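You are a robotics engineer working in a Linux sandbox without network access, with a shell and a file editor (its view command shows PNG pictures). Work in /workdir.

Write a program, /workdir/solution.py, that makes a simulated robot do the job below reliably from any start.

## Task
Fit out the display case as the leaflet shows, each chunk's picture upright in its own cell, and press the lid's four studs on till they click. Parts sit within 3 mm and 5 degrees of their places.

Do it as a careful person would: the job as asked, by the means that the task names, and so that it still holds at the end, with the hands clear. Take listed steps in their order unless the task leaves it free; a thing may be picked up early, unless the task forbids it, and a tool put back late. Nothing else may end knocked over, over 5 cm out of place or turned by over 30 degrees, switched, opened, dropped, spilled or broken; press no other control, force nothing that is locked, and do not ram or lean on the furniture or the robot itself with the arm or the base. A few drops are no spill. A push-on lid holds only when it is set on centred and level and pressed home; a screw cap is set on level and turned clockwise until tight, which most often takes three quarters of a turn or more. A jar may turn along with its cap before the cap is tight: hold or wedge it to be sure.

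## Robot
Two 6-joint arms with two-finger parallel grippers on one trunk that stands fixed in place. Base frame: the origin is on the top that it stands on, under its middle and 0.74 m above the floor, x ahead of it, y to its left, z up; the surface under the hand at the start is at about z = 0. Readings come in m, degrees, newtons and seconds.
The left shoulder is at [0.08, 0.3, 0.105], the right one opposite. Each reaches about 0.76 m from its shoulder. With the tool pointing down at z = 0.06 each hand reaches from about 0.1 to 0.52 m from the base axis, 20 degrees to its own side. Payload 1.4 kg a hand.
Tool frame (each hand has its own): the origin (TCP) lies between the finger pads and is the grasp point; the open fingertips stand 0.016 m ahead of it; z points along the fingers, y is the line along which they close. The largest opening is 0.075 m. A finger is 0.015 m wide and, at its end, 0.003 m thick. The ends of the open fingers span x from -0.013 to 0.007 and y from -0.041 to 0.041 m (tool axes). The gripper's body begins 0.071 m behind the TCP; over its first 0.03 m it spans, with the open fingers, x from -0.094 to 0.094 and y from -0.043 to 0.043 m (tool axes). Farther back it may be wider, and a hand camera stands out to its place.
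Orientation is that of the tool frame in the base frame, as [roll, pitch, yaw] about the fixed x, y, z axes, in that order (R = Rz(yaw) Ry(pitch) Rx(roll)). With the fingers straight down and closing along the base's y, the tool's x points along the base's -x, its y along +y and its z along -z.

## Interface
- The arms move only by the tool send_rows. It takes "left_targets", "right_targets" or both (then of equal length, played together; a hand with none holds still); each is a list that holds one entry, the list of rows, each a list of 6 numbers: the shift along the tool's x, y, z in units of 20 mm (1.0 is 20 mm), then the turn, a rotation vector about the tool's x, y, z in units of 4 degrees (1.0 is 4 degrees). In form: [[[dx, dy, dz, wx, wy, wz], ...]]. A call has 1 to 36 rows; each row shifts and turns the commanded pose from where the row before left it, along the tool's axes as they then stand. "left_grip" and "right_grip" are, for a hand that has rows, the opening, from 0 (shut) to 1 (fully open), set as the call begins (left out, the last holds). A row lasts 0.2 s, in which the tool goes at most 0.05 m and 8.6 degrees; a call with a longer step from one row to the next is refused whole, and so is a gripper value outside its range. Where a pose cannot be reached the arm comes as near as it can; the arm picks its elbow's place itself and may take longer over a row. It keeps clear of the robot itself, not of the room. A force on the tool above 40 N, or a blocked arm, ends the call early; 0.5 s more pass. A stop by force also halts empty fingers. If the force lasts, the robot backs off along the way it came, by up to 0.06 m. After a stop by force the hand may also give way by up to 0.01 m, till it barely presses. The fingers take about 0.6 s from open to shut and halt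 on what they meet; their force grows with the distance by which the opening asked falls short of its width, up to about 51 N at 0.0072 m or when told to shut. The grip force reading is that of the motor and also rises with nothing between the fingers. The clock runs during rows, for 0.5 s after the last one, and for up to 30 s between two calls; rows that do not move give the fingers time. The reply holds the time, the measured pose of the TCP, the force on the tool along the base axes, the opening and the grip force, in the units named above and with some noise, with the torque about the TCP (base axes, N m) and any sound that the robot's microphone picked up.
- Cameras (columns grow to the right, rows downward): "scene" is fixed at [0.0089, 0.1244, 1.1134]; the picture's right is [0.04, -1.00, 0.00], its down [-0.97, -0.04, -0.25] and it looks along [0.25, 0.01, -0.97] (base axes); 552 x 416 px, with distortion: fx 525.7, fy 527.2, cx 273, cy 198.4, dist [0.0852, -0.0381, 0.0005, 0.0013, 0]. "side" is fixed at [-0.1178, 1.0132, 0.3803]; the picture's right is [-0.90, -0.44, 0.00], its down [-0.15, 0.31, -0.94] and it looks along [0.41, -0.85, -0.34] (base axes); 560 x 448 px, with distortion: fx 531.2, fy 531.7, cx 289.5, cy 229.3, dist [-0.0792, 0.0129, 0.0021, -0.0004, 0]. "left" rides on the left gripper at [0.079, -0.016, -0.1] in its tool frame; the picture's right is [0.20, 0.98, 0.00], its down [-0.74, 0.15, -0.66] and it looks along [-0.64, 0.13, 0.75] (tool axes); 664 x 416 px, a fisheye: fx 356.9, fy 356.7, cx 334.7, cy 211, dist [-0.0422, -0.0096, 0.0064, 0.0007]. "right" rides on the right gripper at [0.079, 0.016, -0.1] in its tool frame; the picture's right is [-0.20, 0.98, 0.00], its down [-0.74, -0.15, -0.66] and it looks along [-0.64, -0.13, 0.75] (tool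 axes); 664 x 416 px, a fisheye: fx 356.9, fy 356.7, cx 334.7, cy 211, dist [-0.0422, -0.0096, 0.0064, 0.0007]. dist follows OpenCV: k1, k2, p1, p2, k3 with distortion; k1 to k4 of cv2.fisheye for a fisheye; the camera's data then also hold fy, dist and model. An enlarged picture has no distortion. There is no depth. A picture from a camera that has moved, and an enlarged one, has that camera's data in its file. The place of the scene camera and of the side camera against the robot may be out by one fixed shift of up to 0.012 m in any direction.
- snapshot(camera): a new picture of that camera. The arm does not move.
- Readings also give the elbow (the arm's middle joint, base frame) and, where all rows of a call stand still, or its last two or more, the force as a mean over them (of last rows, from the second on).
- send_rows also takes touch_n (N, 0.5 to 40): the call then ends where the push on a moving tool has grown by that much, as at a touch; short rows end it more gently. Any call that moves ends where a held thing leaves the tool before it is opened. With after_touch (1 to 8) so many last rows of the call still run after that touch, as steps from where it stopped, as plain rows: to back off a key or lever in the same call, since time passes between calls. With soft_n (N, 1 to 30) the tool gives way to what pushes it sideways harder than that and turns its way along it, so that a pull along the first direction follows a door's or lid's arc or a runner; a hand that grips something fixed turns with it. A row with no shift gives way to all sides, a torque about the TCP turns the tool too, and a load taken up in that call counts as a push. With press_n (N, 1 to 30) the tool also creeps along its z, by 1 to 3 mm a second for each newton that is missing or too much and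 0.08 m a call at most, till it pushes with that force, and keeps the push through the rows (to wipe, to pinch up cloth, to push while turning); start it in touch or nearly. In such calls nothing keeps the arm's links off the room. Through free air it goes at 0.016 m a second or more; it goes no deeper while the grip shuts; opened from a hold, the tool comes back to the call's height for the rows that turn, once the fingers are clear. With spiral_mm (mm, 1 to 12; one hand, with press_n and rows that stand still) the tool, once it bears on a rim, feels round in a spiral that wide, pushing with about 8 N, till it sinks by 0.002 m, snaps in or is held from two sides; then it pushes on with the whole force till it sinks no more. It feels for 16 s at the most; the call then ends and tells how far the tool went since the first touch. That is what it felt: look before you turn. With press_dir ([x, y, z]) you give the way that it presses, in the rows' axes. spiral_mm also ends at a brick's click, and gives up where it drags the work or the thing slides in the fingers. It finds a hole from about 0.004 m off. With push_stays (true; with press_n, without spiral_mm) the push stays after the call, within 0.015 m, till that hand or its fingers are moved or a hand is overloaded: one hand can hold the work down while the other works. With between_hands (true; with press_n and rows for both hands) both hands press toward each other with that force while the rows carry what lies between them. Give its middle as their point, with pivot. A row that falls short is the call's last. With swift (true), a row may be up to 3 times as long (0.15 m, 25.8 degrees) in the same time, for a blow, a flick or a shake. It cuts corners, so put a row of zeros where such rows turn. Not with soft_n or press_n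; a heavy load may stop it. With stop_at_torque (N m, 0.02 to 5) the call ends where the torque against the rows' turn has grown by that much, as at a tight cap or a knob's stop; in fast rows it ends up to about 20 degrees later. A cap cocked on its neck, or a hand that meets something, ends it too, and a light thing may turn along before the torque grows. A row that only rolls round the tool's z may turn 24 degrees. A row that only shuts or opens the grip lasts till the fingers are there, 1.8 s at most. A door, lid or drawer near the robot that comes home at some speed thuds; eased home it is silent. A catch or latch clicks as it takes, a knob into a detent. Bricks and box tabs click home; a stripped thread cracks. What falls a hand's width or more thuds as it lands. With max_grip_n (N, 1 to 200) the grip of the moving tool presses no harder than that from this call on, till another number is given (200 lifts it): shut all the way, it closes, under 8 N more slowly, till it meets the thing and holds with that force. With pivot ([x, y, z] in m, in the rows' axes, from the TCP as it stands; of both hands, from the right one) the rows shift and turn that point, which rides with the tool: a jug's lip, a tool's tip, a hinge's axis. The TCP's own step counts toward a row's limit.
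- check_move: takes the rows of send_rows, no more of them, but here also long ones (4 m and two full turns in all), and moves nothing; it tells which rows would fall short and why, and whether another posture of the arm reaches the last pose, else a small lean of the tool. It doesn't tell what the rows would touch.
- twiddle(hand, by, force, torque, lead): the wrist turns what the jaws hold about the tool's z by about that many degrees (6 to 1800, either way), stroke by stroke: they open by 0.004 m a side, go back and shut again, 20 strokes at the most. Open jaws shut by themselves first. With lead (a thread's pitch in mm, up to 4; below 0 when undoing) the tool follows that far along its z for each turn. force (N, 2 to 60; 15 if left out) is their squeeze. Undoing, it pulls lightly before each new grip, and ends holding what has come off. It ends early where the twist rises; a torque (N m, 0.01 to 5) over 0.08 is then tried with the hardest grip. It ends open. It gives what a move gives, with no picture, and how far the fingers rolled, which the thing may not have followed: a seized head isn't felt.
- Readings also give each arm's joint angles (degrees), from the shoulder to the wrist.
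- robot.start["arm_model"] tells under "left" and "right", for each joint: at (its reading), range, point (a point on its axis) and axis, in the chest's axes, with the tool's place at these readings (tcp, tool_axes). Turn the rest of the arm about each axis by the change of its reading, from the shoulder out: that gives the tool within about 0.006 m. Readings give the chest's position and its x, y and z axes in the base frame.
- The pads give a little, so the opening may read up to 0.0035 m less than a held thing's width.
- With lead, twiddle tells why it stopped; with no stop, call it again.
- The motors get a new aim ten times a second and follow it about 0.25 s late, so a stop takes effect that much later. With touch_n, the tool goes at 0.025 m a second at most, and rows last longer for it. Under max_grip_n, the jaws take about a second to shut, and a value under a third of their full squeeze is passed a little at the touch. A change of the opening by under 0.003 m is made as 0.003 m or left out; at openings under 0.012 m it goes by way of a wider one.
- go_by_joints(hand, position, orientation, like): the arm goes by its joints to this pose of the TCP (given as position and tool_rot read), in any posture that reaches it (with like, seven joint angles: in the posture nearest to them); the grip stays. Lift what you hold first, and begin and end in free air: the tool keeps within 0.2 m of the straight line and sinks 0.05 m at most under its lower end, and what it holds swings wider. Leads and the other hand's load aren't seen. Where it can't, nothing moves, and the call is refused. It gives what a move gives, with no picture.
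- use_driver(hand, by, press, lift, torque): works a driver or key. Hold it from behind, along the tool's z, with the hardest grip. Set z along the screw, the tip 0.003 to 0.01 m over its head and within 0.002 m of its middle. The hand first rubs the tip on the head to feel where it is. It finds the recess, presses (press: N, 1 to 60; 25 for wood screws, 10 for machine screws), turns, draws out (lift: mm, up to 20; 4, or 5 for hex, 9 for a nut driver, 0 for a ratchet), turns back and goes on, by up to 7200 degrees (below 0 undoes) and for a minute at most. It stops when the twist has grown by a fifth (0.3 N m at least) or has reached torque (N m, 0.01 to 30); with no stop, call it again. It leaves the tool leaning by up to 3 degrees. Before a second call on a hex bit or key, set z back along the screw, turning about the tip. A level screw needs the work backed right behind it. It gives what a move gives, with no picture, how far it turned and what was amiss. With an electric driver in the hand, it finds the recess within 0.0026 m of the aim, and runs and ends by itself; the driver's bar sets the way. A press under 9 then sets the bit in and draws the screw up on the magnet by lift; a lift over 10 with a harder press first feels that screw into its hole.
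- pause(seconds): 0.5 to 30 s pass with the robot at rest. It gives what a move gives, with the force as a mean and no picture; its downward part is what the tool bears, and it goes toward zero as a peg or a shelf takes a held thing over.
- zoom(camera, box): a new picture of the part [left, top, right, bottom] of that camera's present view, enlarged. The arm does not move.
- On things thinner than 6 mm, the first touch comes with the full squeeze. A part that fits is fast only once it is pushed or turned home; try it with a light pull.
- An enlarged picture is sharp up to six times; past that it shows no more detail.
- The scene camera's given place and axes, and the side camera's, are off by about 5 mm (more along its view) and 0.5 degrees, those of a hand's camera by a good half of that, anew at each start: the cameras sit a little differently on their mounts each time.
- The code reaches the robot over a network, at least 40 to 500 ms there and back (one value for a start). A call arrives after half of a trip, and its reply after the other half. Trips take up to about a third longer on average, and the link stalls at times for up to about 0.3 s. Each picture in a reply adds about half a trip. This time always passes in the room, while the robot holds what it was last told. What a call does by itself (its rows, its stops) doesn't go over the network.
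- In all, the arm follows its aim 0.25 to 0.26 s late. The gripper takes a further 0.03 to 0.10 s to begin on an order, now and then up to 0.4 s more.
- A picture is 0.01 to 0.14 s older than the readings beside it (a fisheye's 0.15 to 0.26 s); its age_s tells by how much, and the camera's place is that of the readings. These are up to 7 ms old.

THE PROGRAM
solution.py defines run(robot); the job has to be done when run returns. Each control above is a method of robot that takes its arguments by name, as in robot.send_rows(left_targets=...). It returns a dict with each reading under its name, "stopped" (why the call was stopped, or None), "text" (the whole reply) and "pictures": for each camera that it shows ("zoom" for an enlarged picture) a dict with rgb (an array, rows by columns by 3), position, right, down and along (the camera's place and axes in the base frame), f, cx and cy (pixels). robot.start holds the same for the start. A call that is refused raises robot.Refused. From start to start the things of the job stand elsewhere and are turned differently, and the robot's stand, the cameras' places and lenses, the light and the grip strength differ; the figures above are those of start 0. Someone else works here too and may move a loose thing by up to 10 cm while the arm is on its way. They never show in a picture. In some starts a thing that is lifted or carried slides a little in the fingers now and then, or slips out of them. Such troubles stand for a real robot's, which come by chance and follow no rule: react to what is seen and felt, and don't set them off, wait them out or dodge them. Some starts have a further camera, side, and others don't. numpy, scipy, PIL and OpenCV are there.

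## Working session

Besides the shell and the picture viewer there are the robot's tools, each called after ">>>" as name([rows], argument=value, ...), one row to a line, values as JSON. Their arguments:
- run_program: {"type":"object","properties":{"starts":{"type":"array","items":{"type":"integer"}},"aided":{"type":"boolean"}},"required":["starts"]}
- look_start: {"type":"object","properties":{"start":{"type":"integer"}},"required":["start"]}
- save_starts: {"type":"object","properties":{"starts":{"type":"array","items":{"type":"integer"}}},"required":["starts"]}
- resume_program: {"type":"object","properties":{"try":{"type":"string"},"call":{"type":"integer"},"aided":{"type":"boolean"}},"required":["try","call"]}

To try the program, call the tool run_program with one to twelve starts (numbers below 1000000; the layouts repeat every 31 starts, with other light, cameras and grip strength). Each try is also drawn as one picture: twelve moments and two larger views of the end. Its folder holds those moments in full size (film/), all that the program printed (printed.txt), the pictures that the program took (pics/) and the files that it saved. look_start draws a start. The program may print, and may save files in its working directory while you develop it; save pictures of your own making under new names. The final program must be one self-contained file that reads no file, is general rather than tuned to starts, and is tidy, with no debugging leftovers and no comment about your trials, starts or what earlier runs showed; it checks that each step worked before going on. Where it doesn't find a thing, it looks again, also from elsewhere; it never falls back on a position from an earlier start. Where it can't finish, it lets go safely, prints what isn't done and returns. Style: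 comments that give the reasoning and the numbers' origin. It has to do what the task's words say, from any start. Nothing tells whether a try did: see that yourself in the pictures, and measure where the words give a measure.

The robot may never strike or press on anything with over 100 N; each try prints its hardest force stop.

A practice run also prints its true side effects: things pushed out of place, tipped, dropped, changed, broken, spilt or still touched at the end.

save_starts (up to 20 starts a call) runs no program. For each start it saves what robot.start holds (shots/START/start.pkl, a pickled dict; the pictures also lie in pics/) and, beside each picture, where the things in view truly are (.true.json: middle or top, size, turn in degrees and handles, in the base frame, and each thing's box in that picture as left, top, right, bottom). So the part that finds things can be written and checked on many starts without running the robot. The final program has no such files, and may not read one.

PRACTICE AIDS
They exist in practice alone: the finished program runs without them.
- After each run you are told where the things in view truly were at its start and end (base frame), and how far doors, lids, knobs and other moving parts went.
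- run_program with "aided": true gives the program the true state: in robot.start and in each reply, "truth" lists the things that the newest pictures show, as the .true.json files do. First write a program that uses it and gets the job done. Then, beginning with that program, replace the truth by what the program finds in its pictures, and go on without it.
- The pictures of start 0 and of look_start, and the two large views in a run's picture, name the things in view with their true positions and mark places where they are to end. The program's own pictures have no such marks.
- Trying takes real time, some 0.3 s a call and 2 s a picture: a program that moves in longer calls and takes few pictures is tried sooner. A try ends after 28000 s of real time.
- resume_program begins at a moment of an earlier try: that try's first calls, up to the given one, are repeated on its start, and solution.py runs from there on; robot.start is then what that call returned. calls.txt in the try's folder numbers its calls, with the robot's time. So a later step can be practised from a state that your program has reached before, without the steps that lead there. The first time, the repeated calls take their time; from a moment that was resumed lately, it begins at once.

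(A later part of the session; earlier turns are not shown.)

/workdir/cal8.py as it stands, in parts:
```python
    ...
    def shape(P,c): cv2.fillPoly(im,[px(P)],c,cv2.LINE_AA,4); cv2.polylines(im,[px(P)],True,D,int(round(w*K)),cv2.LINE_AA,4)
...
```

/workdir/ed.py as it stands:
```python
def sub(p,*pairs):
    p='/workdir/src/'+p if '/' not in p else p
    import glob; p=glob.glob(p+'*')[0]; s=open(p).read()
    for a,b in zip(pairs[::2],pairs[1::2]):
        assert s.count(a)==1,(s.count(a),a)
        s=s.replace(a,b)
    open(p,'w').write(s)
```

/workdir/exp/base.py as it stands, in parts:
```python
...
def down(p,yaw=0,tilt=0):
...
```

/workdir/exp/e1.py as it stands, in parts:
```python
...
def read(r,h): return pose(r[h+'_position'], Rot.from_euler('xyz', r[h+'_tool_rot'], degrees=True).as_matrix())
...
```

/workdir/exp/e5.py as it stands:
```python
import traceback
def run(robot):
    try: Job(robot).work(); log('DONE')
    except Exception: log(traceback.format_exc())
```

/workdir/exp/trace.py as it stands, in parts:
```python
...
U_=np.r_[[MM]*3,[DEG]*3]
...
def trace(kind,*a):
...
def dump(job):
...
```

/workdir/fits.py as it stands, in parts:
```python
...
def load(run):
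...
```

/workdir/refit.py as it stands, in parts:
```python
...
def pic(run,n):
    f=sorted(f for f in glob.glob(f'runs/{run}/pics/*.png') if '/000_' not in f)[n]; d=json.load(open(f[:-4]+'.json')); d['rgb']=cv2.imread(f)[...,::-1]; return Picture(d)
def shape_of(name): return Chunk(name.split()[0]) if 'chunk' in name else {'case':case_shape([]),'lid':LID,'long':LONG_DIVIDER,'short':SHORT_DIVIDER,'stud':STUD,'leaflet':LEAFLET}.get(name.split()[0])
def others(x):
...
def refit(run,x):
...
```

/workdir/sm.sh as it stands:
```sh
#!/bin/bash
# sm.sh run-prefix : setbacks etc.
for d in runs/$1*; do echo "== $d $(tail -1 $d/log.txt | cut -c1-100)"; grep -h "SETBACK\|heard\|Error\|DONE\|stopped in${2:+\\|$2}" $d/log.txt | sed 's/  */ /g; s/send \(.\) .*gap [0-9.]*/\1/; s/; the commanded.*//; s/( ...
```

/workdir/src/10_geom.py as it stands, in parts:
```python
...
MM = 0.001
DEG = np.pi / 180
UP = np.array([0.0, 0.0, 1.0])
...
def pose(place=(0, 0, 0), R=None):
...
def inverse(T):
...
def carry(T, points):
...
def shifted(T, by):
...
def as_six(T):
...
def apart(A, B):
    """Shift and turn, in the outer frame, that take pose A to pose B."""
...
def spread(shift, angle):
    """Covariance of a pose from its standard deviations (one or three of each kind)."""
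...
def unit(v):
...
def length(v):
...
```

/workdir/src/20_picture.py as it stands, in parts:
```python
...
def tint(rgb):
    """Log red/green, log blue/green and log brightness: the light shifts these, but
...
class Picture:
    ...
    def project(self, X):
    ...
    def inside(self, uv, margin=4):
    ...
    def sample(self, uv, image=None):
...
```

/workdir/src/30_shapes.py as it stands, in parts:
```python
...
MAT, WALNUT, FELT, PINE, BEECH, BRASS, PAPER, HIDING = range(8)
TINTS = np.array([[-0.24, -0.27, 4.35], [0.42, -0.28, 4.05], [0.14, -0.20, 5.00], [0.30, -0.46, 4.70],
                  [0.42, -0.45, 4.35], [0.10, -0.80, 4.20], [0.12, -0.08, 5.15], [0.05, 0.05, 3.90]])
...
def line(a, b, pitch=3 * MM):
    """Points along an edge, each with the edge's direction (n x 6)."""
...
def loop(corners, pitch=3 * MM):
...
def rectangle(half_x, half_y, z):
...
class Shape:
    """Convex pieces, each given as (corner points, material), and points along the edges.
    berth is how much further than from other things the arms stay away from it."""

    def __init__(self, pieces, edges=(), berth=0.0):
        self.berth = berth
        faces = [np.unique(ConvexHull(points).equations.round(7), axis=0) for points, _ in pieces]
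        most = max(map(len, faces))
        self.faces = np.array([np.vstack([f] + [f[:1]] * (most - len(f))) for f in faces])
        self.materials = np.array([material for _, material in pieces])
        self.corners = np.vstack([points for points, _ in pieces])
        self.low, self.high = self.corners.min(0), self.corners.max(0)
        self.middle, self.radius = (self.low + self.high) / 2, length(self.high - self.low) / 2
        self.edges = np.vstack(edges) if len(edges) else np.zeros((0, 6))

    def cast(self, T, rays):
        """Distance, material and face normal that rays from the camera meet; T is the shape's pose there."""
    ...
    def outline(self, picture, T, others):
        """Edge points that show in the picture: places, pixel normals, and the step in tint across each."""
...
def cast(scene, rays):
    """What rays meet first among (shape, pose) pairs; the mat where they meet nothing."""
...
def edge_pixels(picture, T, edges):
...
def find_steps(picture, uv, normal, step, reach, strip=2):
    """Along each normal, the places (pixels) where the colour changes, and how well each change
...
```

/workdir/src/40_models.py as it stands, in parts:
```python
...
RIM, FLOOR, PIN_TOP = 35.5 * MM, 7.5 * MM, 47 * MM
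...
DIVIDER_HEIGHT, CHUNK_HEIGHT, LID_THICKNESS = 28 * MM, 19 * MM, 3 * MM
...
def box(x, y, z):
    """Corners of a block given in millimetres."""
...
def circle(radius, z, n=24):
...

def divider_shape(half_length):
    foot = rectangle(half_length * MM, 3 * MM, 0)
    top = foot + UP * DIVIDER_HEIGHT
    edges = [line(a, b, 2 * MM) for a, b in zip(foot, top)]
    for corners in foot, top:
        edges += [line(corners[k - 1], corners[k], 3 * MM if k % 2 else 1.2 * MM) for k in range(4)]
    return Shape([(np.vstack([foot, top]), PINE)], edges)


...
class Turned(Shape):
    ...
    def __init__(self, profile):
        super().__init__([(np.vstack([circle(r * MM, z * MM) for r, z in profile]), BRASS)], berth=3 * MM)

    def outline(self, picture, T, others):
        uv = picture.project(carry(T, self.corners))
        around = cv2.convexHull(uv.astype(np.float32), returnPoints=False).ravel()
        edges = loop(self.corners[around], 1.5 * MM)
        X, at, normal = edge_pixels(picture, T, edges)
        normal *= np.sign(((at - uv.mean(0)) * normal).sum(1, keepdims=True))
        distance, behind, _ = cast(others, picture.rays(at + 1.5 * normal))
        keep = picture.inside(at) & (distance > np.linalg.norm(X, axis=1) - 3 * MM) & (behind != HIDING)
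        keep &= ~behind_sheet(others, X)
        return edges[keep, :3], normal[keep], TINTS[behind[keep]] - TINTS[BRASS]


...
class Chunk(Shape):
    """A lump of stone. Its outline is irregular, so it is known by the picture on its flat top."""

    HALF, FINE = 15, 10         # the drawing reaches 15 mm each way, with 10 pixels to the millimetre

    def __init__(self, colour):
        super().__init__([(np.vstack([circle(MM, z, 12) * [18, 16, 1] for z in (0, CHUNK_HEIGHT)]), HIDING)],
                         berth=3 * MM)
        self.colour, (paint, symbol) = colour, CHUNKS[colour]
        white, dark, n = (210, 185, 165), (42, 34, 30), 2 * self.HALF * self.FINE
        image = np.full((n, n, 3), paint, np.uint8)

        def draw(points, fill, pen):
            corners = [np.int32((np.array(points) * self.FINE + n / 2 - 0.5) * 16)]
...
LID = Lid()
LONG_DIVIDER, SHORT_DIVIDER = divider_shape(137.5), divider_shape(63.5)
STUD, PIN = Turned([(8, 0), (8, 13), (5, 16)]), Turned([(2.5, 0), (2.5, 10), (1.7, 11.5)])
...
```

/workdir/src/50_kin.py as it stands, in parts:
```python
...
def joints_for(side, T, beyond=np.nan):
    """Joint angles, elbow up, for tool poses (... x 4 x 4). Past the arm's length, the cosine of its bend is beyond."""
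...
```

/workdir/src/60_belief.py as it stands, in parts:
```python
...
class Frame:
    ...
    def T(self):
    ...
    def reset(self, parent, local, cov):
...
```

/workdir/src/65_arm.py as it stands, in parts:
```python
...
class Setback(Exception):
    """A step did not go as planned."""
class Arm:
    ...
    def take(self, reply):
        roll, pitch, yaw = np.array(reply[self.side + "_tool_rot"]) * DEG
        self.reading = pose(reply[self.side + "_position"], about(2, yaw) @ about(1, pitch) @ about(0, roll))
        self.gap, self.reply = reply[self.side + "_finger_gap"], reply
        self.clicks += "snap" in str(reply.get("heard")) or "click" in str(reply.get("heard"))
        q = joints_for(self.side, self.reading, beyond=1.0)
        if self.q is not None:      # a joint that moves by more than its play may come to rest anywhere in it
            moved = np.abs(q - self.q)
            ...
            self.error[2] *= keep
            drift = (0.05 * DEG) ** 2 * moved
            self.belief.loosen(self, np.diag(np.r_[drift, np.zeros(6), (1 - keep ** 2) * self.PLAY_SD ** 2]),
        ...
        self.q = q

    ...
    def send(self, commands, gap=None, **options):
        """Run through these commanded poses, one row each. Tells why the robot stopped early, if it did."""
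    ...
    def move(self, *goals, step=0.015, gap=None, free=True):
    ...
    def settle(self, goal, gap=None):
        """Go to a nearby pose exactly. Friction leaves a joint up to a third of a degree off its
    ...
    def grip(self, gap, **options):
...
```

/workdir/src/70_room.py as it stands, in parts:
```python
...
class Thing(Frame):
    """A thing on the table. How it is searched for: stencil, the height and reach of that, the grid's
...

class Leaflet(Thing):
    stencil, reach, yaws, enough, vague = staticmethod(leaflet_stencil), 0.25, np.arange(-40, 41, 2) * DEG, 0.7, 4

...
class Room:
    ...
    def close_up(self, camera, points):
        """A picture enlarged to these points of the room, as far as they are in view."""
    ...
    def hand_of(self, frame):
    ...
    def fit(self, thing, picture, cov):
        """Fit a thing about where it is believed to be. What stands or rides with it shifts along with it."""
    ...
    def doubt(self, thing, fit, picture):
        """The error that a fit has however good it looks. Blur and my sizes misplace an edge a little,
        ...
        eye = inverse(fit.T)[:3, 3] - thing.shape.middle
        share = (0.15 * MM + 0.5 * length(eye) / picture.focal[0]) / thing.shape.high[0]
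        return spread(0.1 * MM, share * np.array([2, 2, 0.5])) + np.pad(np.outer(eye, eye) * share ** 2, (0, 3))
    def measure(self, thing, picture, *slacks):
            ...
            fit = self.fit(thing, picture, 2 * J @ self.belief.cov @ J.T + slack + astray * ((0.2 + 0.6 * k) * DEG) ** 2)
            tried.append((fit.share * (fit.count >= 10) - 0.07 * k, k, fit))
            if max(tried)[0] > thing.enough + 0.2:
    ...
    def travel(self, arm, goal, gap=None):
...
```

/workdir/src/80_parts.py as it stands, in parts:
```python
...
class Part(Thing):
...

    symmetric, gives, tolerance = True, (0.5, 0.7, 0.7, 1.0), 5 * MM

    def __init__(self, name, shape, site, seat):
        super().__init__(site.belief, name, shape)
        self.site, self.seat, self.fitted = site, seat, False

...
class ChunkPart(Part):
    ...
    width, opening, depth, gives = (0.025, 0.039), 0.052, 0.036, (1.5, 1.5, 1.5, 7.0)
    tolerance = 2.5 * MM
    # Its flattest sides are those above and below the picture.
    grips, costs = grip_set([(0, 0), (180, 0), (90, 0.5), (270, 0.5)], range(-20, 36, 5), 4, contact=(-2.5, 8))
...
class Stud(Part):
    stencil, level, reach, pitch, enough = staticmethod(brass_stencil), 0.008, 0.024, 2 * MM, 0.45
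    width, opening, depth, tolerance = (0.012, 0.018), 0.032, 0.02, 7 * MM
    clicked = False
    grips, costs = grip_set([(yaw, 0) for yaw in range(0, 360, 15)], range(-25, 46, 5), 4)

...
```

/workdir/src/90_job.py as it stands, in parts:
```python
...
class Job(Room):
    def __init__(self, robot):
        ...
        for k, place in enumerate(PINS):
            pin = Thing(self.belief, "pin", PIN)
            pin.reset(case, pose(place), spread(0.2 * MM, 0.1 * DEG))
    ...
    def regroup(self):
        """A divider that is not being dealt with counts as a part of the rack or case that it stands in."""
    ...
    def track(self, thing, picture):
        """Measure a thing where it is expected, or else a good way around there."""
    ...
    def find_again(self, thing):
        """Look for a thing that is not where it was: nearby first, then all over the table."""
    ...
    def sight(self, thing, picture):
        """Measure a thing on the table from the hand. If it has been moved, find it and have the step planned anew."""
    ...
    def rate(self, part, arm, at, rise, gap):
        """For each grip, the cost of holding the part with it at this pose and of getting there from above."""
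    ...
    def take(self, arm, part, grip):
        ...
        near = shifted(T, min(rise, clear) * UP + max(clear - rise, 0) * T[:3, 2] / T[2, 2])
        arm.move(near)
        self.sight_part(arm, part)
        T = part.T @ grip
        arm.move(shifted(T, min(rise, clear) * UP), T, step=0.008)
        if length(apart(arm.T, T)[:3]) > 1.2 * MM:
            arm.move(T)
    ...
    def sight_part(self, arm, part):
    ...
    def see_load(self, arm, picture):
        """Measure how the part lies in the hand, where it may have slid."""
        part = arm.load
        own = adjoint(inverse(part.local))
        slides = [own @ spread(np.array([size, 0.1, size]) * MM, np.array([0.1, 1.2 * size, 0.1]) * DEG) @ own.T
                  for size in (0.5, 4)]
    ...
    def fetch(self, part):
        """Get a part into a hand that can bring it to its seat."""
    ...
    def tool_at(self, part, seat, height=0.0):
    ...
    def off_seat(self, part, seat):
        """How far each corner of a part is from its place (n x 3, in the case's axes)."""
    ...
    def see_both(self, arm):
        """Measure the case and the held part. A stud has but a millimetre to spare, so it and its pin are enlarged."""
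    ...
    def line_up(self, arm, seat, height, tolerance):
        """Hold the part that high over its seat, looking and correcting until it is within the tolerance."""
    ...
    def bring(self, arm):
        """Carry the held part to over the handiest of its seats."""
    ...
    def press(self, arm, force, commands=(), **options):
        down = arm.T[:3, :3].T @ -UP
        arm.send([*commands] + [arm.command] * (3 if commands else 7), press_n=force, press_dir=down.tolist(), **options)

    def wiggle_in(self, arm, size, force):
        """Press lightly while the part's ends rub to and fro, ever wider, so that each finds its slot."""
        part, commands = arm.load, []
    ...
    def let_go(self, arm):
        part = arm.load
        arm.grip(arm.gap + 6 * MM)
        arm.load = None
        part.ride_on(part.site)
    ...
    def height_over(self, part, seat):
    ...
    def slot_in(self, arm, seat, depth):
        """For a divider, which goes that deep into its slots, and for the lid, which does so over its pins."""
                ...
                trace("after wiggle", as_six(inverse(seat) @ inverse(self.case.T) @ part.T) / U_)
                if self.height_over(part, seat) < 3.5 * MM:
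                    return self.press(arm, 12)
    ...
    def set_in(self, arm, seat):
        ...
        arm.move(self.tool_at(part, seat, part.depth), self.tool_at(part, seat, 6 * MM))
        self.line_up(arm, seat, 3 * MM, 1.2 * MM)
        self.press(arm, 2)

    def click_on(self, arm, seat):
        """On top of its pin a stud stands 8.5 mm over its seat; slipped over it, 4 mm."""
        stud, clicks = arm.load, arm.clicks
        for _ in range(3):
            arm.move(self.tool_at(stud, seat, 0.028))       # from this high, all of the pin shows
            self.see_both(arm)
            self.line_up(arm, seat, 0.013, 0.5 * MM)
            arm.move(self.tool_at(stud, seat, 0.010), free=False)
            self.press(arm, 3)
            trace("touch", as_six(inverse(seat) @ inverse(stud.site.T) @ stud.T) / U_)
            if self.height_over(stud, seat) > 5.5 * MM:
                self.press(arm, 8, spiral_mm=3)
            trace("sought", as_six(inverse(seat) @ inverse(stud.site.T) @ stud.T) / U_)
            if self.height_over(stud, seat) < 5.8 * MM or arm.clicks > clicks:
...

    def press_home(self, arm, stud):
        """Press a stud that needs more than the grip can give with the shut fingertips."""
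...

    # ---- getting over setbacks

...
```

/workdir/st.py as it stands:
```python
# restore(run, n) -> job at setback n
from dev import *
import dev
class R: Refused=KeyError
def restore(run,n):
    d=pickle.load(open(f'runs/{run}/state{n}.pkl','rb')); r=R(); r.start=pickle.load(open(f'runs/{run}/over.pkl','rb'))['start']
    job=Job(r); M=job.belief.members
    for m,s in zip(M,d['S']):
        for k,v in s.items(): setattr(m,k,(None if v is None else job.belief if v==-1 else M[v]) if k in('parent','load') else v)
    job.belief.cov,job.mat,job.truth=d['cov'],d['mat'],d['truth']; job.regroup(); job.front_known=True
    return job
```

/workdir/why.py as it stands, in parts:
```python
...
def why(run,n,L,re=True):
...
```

```bash
cd /workdir && export OMP_NUM_THREADS=1 && python - <<'E'
from ed import sub
sub('30','''    berth is how much further than from other things the arms stay away from it."""

''','''    berth is how much further than from other things the arms stay away from it."""

    smear = 0.5         # pixels by which blur and gloss may make it look larger or smaller

''')
sub('40','''def divider_shape(half_length):
    foot = rectangle(half_length * MM, 3 * MM, 0)
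    top = foot + UP * DIVIDER_HEIGHT
    edges = [line(a, b, 2 * MM) for a, b in zip(foot, top)]
    for corners in foot, top:
        edges += [line(corners[k - 1], corners[k], 3 * MM if k % 2 else 1.2 * MM) for k in range(4)]
    return Shape([(np.vstack([foot, top]), PINE)], edges)
''','''def divider_shape(*ends):
    """A slat whose top edge runs between these pairs of ends (mm), with notches from one pair to the next."""
    foot = rectangle(ends[-1] * MM, 3 * MM, 0)
    tops = [(rectangle((b - a) / 2, 3, 0) + [(a + b) / 2, 0, 0]) * MM + DIVIDER_HEIGHT * UP for a, b in zip(ends[::2], ends[1::2])]
    edges = [line(corner, corner + DIVIDER_HEIGHT * UP, 2 * MM) for corner in foot]
    edges += [line(corners[k - 1], corners[k], 3 * MM if k % 2 else 1.2 * MM) for corners in [foot] + tops for k in range(4)]
    pieces = [np.vstack([top, top * [1, 1, 0]]) for top in tops] + [np.vstack([foot, foot + DIVIDER_HEIGHT / 2 * UP])]
    return Shape([(points, PINE) for points in pieces], edges)
''','divider_shape(137.5), divider_shape(63.5)','divider_shape(-137.5, -71.4, -64.6, -3.4, 3.4, 64.6, 71.4, 137.5), divider_shape(-63.5, 63.5)',
'''        super().__init__([(np.vstack([circle(r * MM, z * MM) for r, z in profile]), BRASS)], berth=3 * MM)
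''','''        rings = [circle(r * MM, z * MM) for r, z in profile]
        super().__init__([(np.vstack(rings), BRASS)], [loop(corners)[::2] for corners in rings[1:]], berth=3 * MM)
''','''        return edges[keep, :3], normal[keep], TINTS[behind[keep]] - TINTS[BRASS]''',
'''        found = edges[keep, :3], normal[keep], 0.7 * (TINTS[behind[keep]] - TINTS[BRASS])      # its rim mirrors what is around
        # In a close-up, the rings where its slope changes show well inside that outline.
        X, at, normal = edge_pixels(picture, T, self.edges)
        keep = np.array([cv2.pointPolygonTest(np.float32(uv[around]), point, True) > 14 for point in at.tolist()])
        keep &= picture.inside(at) & (cast([(self, T)] + list(others), unit(X))[0] > np.linalg.norm(X, axis=1) - 0.5 * MM)
        return tuple(map(np.vstack, zip(found, (self.edges[keep, :3], normal[keep], 0 * X[keep]))))''',
'''with 10 pixels to the millimetre
''','''with 10 pixels to the millimetre
    smear = 0.1
''')
sub('70','share = (0.15 * MM + 0.5 * length(eye) / picture.focal[0]) / thing.shape.high[0]','share = 0.001 + (0.05 * MM + thing.shape.smear * length(eye) / picture.focal[0]) / thing.shape.high[0]',
'(fit.count >= 10)','(fit.count >= thing.least / 2)','''class Leaflet(Thing):''','''class Pin(Thing):
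    least = 10


class Leaflet(Thing):''')
sub('65','drift = (0.05 * DEG)','drift = (0.08 * DEG)')
sub('80','''    symmetric, gives, tolerance = True, (0.5, 0.7, 0.7, 1.0), 5 * MM
''','''    symmetric, gives, tolerance = True, (1.0, 0.7, 0.7, 1.0), np.array([6, 6, 9]) * MM
''','    tolerance = 2.5 * MM\n','    tolerance = np.array([1.9, 1.9, 5]) * MM\n','''    width, opening, depth, tolerance = (0.012, 0.018), 0.032, 0.02, 7 * MM
''','''    width, opening, depth = (0.012, 0.018), 0.032, 0.02
''')
sub('90','pin = Thing(','pin = Pin(','''        arm.move(near)
        self.sight_part(arm, part)
''','''        arm.move(near)
        self.sight_part(arm, part)
        if part in self.studs:
            self.track(part, self.close_up(arm.side, carry(part.T, STUD.corners)))
''','''        arm.send([*commands] + [arm.command] * (3 if commands else 7), press_n=force, press_dir=down.tolist(), **options)
''','''        arm.send([*commands] + [arm.command] * (3 if commands else 7), press_n=force, press_dir=down.tolist(), **options)
        if force > 6:       # or else the joints would stay wound up, and spring when the fingers open
            self.press(arm, 1.5)
''','''        arm.grip(arm.gap + 6 * MM)
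''','''        arm.grip(arm.gap + 6 * MM if part in self.dividers + self.chunks else part.opening)
''','if self.height_over(part, seat) < 3.5 * MM:','if self.height_over(part, seat) < 2.5 * MM + depth / 5:',
'''        part = arm.load
        arm.move(self.tool_at(part, seat, part.depth))
''','''        """Lower a chunk into its cell. If it drifts as it touches down, aim off by that and try again."""
        part, drift = arm.load, np.zeros(3)
        arm.move(self.tool_at(part, seat, part.depth))
''','''        self.line_up(arm, seat, 3 * MM, 1.2 * MM)
        self.press(arm, 2)
''','''        for _ in range(3):
            self.line_up(arm, shifted(seat, -drift), 2.5 * MM, 1 * MM)
            self.press(arm, 2)
            self.see_both(arm)
            off = self.off_seat(part, seat) * [1, 1, 0]
            trace("down", as_six(inverse(seat) @ inverse(part.site.T) @ part.T) / U_)
            if np.abs(off).max() < 1.3 * MM:
                return
            drift += 0.6 * off.mean(0)
''')
s=open('src/90_job.py').read()
a=s.index('    def press_home('); b=s.index('    # ---- getting over')
s=s[:a]+'''    def press_home(self, stud):
        """Press a stud that needs more than a grip can give with the shut fingertips, as upright as may be."""
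        costs = np.array([self.rate(stud, arm, stud.site.T @ stud.seat, stud.depth, 0) + 3 * stud.costs for arm in self.arms])
        k, g = np.unravel_index(costs.argmin(), costs.shape)
        if np.isinf(costs[k, g]):
            raise Setback(f"no hand can press the {stud.name}")
        arm, R = self.arms[k], (stud.site.T @ stud.grips[g])[:3, :3]
        tip, clicks = np.array([np.clip(0.75 - 60 * R[2, 0], -4, 5), 0, 15.5]) * MM, arm.clicks      # their lowest point

        def tool(height):
            return pose(carry(stud.site.T @ stud.seat, (0.016 + height) * UP) - R @ tip, R)

        self.travel(arm, joints_for(arm.side, tool(0.03)), 0)
        self.sight_part(arm, stud)
        for _ in range(2):
            arm.settle(tool(9 * MM))
            self.sight(self.case, self.picture(arm.side))
        self.press(arm, 4)
        trace("thumb", apart(tool(0), arm.T) / U_)
        for leeway in 4 * MM, 7 * MM:
            if arm.clicks == clicks and length(apart(tool(2 * MM), arm.T)[:3]) < leeway:
                self.press(arm, 30)
        stud.clicked = arm.clicks > clicks
        arm.move(shifted(arm.T, 0.03 * UP))
        if not stud.clicked:
            raise Setback(f"the {stud.name} did not click")

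    def place(self, part):
        if part in self.dividers and part.parent is self.rack:
            part.known = True
            self.regroup()
        if not part.known:
            self.find_again(part)
        arm = self.hand_of(part) if self.hand_of(part) in self.arms else self.fetch(part)
        seat = self.bring(arm)
        if part in self.chunks:
            self.set_in(arm, seat)
        elif part in self.studs:
            self.click_on(arm, seat)
        else:
            self.slot_in(arm, seat, PIN_TOP - RIM if part is self.lid else DIVIDER_HEIGHT)
        self.let_go(arm)
        picture = self.picture(arm.side)
        self.sight(self.case, picture)
        # The hand has felt all but a chunk go home, so a poor view of them is no cause for doubt.
        seen = self.track(part, picture) or part not in self.chunks
        trace("left", self, part, seat)
        if not part.clicked and (not seen or (np.abs(self.off_seat(part, seat)) > part.tolerance).any()):
            raise Setback(f"the {part.name} does not sit in its place")
        part.fitted = True
        if part not in self.chunks:         # its seat holds it more exactly than it can be seen
            part.reset(part.site, seat, spread([0.3 * MM, 0.3 * MM, 2 * MM if part in self.studs else 0], 0.2 * DEG))
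        if part in self.dividers:
            part.known = False
            self.regroup()

    def install(self, part):
        if not part.fitted and not part.clicked:
            self.place(part)
        if part in self.studs and not part.clicked:
            self.press_home(part)

'''+s[b:]
open('src/90_job.py','w').write(s)
sub('80','    clicked = False\n','','self.site, self.seat, self.fitted = site, seat, False','self.site, self.seat, self.fitted, self.clicked = site, seat, False, False')
sub('/workdir/refit',"'stud':STUD,","'stud':STUD,'pin':PIN,")
E
python - <<'E'
from refit import *
for run,ns in (('019_start5',(259,265,307,320,328,206)),('019_start7',(242,257,233)),('019_start1',(43,47,51))):
    L=load(run)
    for n in ns:
        x=list(L[n]); 
        if 'stud' in x[1]: x[6]=x[6]+spread(2*MM,2*DEG)
        f=refit(run,x); print(x[0],x[1],'%.2f %d'%(f.share,f.count),(as_six(inverse(x[4])@f.T)/U).round(1),'range %.1f %.1f'%(length(x[4][:3,3])/MM,length(f.T[:3,3])/MM))
E
python why.py 019_start7 257 233 019_start1 43 51
```

```text
259 stud 4 1.00 59 [ 1.   0.4 -2.1  0.6  0.8 -2.4] range 141.8 143.8
265 stud 4 1.00 51 [ 1.2  0.7 -0.9  0.5  0.7 -0.2] range 142.1 143.7
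307 stud 4 1.00 54 [ 0.1  0.1 -0.1  0.   0.8 -0.3] range 143.0 143.2
320 stud 4 0.86 40 [ 0.1  0.1 -0.4  0.  -2.2  3.8] range 143.3 143.8
328 stud 4 0.85 36 [-1.1 -1.8  3.8  1.1 -2.   2. ] range 143.8 139.4
206 pin 0.83 14 [-0.2  0.   0.4  0.1 -0.   0. ] range 188.2 187.9
242 stud 1 0.77 41 [-0.1  0.4 -0.8  0.2  0.3  0.6] range 140.0 140.9
257 stud 1 0.81 47 [ 0.  -0.5  0.4 -7.7  0.6  0.3] range 141.4 140.8
233 pin 0.78 14 [-0.   0.   0.2  0.  -0.  -0. ] range 191.4 191.3
43 long divider 0.64 38 [ 0.6 -0.  -0.6 -0.1  0.7  0.1] range 136.2 136.4
47 long divider 0.61 36 [-0.4 -0.  -0.  -0.1  0.7 -0. ] range 136.4 136.6
51 long divider 0.46 28 [ 0.4 -1.3  0.8 -0.1 -0.   0.1] range 199.9 199.1
019_start7 257 0.81 47 [ 0.  -0.4  0.4 -7.6  0.6  0.2]
019_start7 233 0.78 14 [-0.   0.   0.2  0.  -0.  -0. ]
019_start1 43 0.64 38 [ 0.6 -0.  -0.6 -0.1  0.7  0.1]
019_start1 51 0.46 28 [ 0.4 -1.3  0.8 -0.1 -0.   0.1]
```

View /workdir/v/a.png

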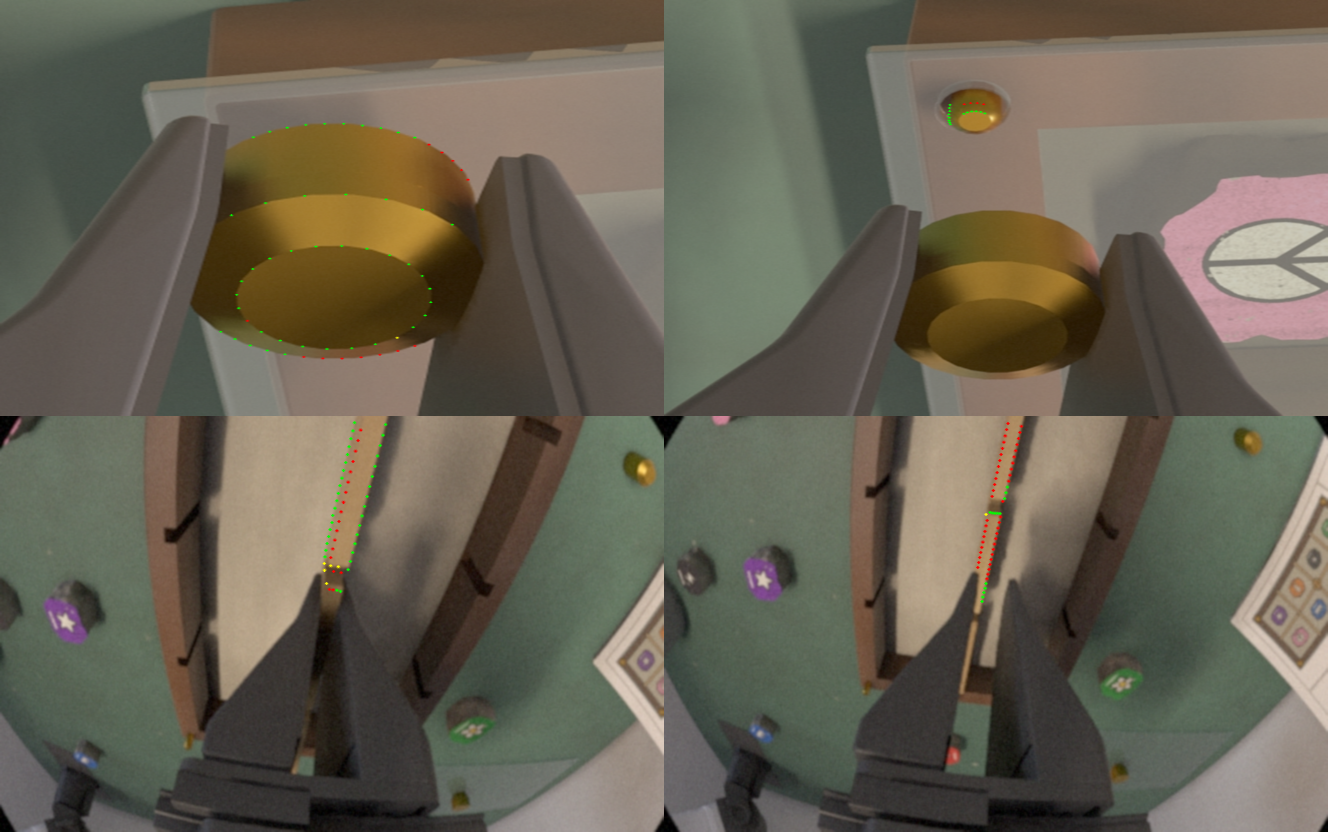

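```bash
cd /workdir && export OMP_NUM_THREADS=1 && python - <<'E'
from ed import sub
sub('40','box((-2.5, 2.5), (-2.5, 2.5), (0, 11.5)) + pin','box((-1.1, 1.1), (-1.1, 1.1), (0, 11)) + pin')
E
python - <<'E'
from refit import *
run='019_start1'; L=load(run); x=L[51]; f=refit(run,x); p=pic(run,x[3][-1])
X,nm,st=LONG_DIVIDER.outline(p,f.T,others(x)); uv=p.project(carry(f.T,X)); o,w=find_steps(p,uv,nm,st,5)
np.set_printoptions(precision=2)
for k in np.flatnonzero(np.abs(uv[:,1]-45)<3):
    print(uv[k],nm[k],st[k],o[k,:2],w[k,:2]); print(tint(p.sample(uv[k]+np.arange(-6,7)[:,None]*nm[k])).T)
E
```

```text
[335.33  44.05] [-0.98 -0.21] [0. 0. 0.] [3.9  0.36] [0.09 0.09]
[[ 0.28  0.28  0.28  0.28  0.28  0.28  0.27  0.26  0.24  0.22  0.19  0.18  0.16]
 [-0.44 -0.43 -0.43 -0.43 -0.42 -0.42 -0.4  -0.36 -0.32 -0.29 -0.25 -0.23 -0.23]
 [ 4.81  4.81  4.79  4.79  4.78  4.76  4.74  4.71  4.68  4.7   4.74  4.77  4.78]]
[348.31  46.55] [0.97 0.23] [-0.16  0.26  0.3 ] [ 0.25 -4.5 ] [0.09 0.  ]
[[ 0.28  0.27  0.27  0.26  0.26  0.25  0.26  0.26  0.23  0.19  0.15  0.12  0.11]
 [-0.45 -0.44 -0.43 -0.42 -0.4  -0.39 -0.4  -0.38 -0.3  -0.22 -0.19 -0.18 -0.16]
 [ 4.81  4.81  4.82  4.83  4.8   4.7   4.49  4.18  3.86  3.67  3.69  3.78  3.84]]
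```

```bash
cd /workdir && export OMP_NUM_THREADS=1 && cat > reg.py <<'E'
from refit import *
def one(run):
    L=load(run); out={}
    for n,x in L.items():
        if x[3][-1]<0 or 'chunk' in x[1] or shape_of(x[1]) is None or (x[1]=='case' and n%4): continue
        f=refit(run,x); out[run,n]=(x[1].split()[0],f.share,f.T)
    return out
if __name__=='__main__':
    from multiprocessing import Pool
    R={}
    for o in Pool(2).map(one,sys.argv[2:]): R.update(o)
    if sys.argv[1]=='save': pickle.dump(R,open('reg.pkl','wb'))
    O=pickle.load(open('reg.pkl','rb'))
    for k in sorted({v[0] for v in R.values()}):
        K=[i for i in R if R[i][0]==k and i in O]; a=np.array([[O[i][1],R[i][1],length(as_six(inverse(O[i][2])@R[i][2])[:3])/MM] for i in K])
        print(k,len(K),'old',np.percentile(a[:,0],[5,25,50]).round(2),'new',np.percentile(a[:,1],[5,25,50]).round(2),'moved',np.percentile(a[:,2],[50,90]).round(2))
E
python reg.py save 019_start1 019_start5 019_start7 >/dev/null; python - <<'E'
from ed import sub
sub('30','s = np.arange(-reach - 3.0, reach + 4.0)','s = np.arange(-reach - 4.0, reach + 5.0)','slope[:, 1:-3], slope[:, 2:-2], slope[:, 3:-1]','slope[:, 2:-4], slope[:, 3:-3], slope[:, 4:-2]','offset = s[3:-3] +','offset = s[4:-4] +',
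'''    change = tint((profile[:, 5:-1] + profile[:, 6:]) / 2) - tint((profile[:, 1:-5] + profile[:, :-6]) / 2)
''','''    beside = tint((profile[:, :-2] + profile[:, 1:-1] + profile[:, 2:]) / 3)
    change = np.clip(beside[:, 6:] - beside[:, :-6], [-1, -1, -0.5], [1, 1, 0.5])
''','track[:, 3:-3]','track[:, 4:-4]')
E
python reg.py cmp 019_start1 019_start5 019_start7
```

```text
case 69 old [0.55 0.7  0.79] new [0.55 0.71 0.78] moved [0.01 0.03]
lid 18 old [0.63 0.74 0.85] new [0.66 0.76 0.85] moved [0.02 0.2 ]
long 58 old [0.4  0.46 0.75] new [0.61 0.64 0.75] moved [0.05 6.57]
pin 38 old [0. 0. 0.] new [0. 0. 0.] moved [0. 0.]
short 42 old [0.65 0.75 0.84] new [0.67 0.75 0.85] moved [0.01 0.04]
stud 88 old [0.13 0.41 0.82] new [0.14 0.44 0.85] moved [0.02 0.66]
```

```bash
cd /workdir
cat src/*.py exp/trace.py exp/e5.py > solution.py; python -m pyflakes solution.py 2>/dev/null | head
```

```text
(no output)
```

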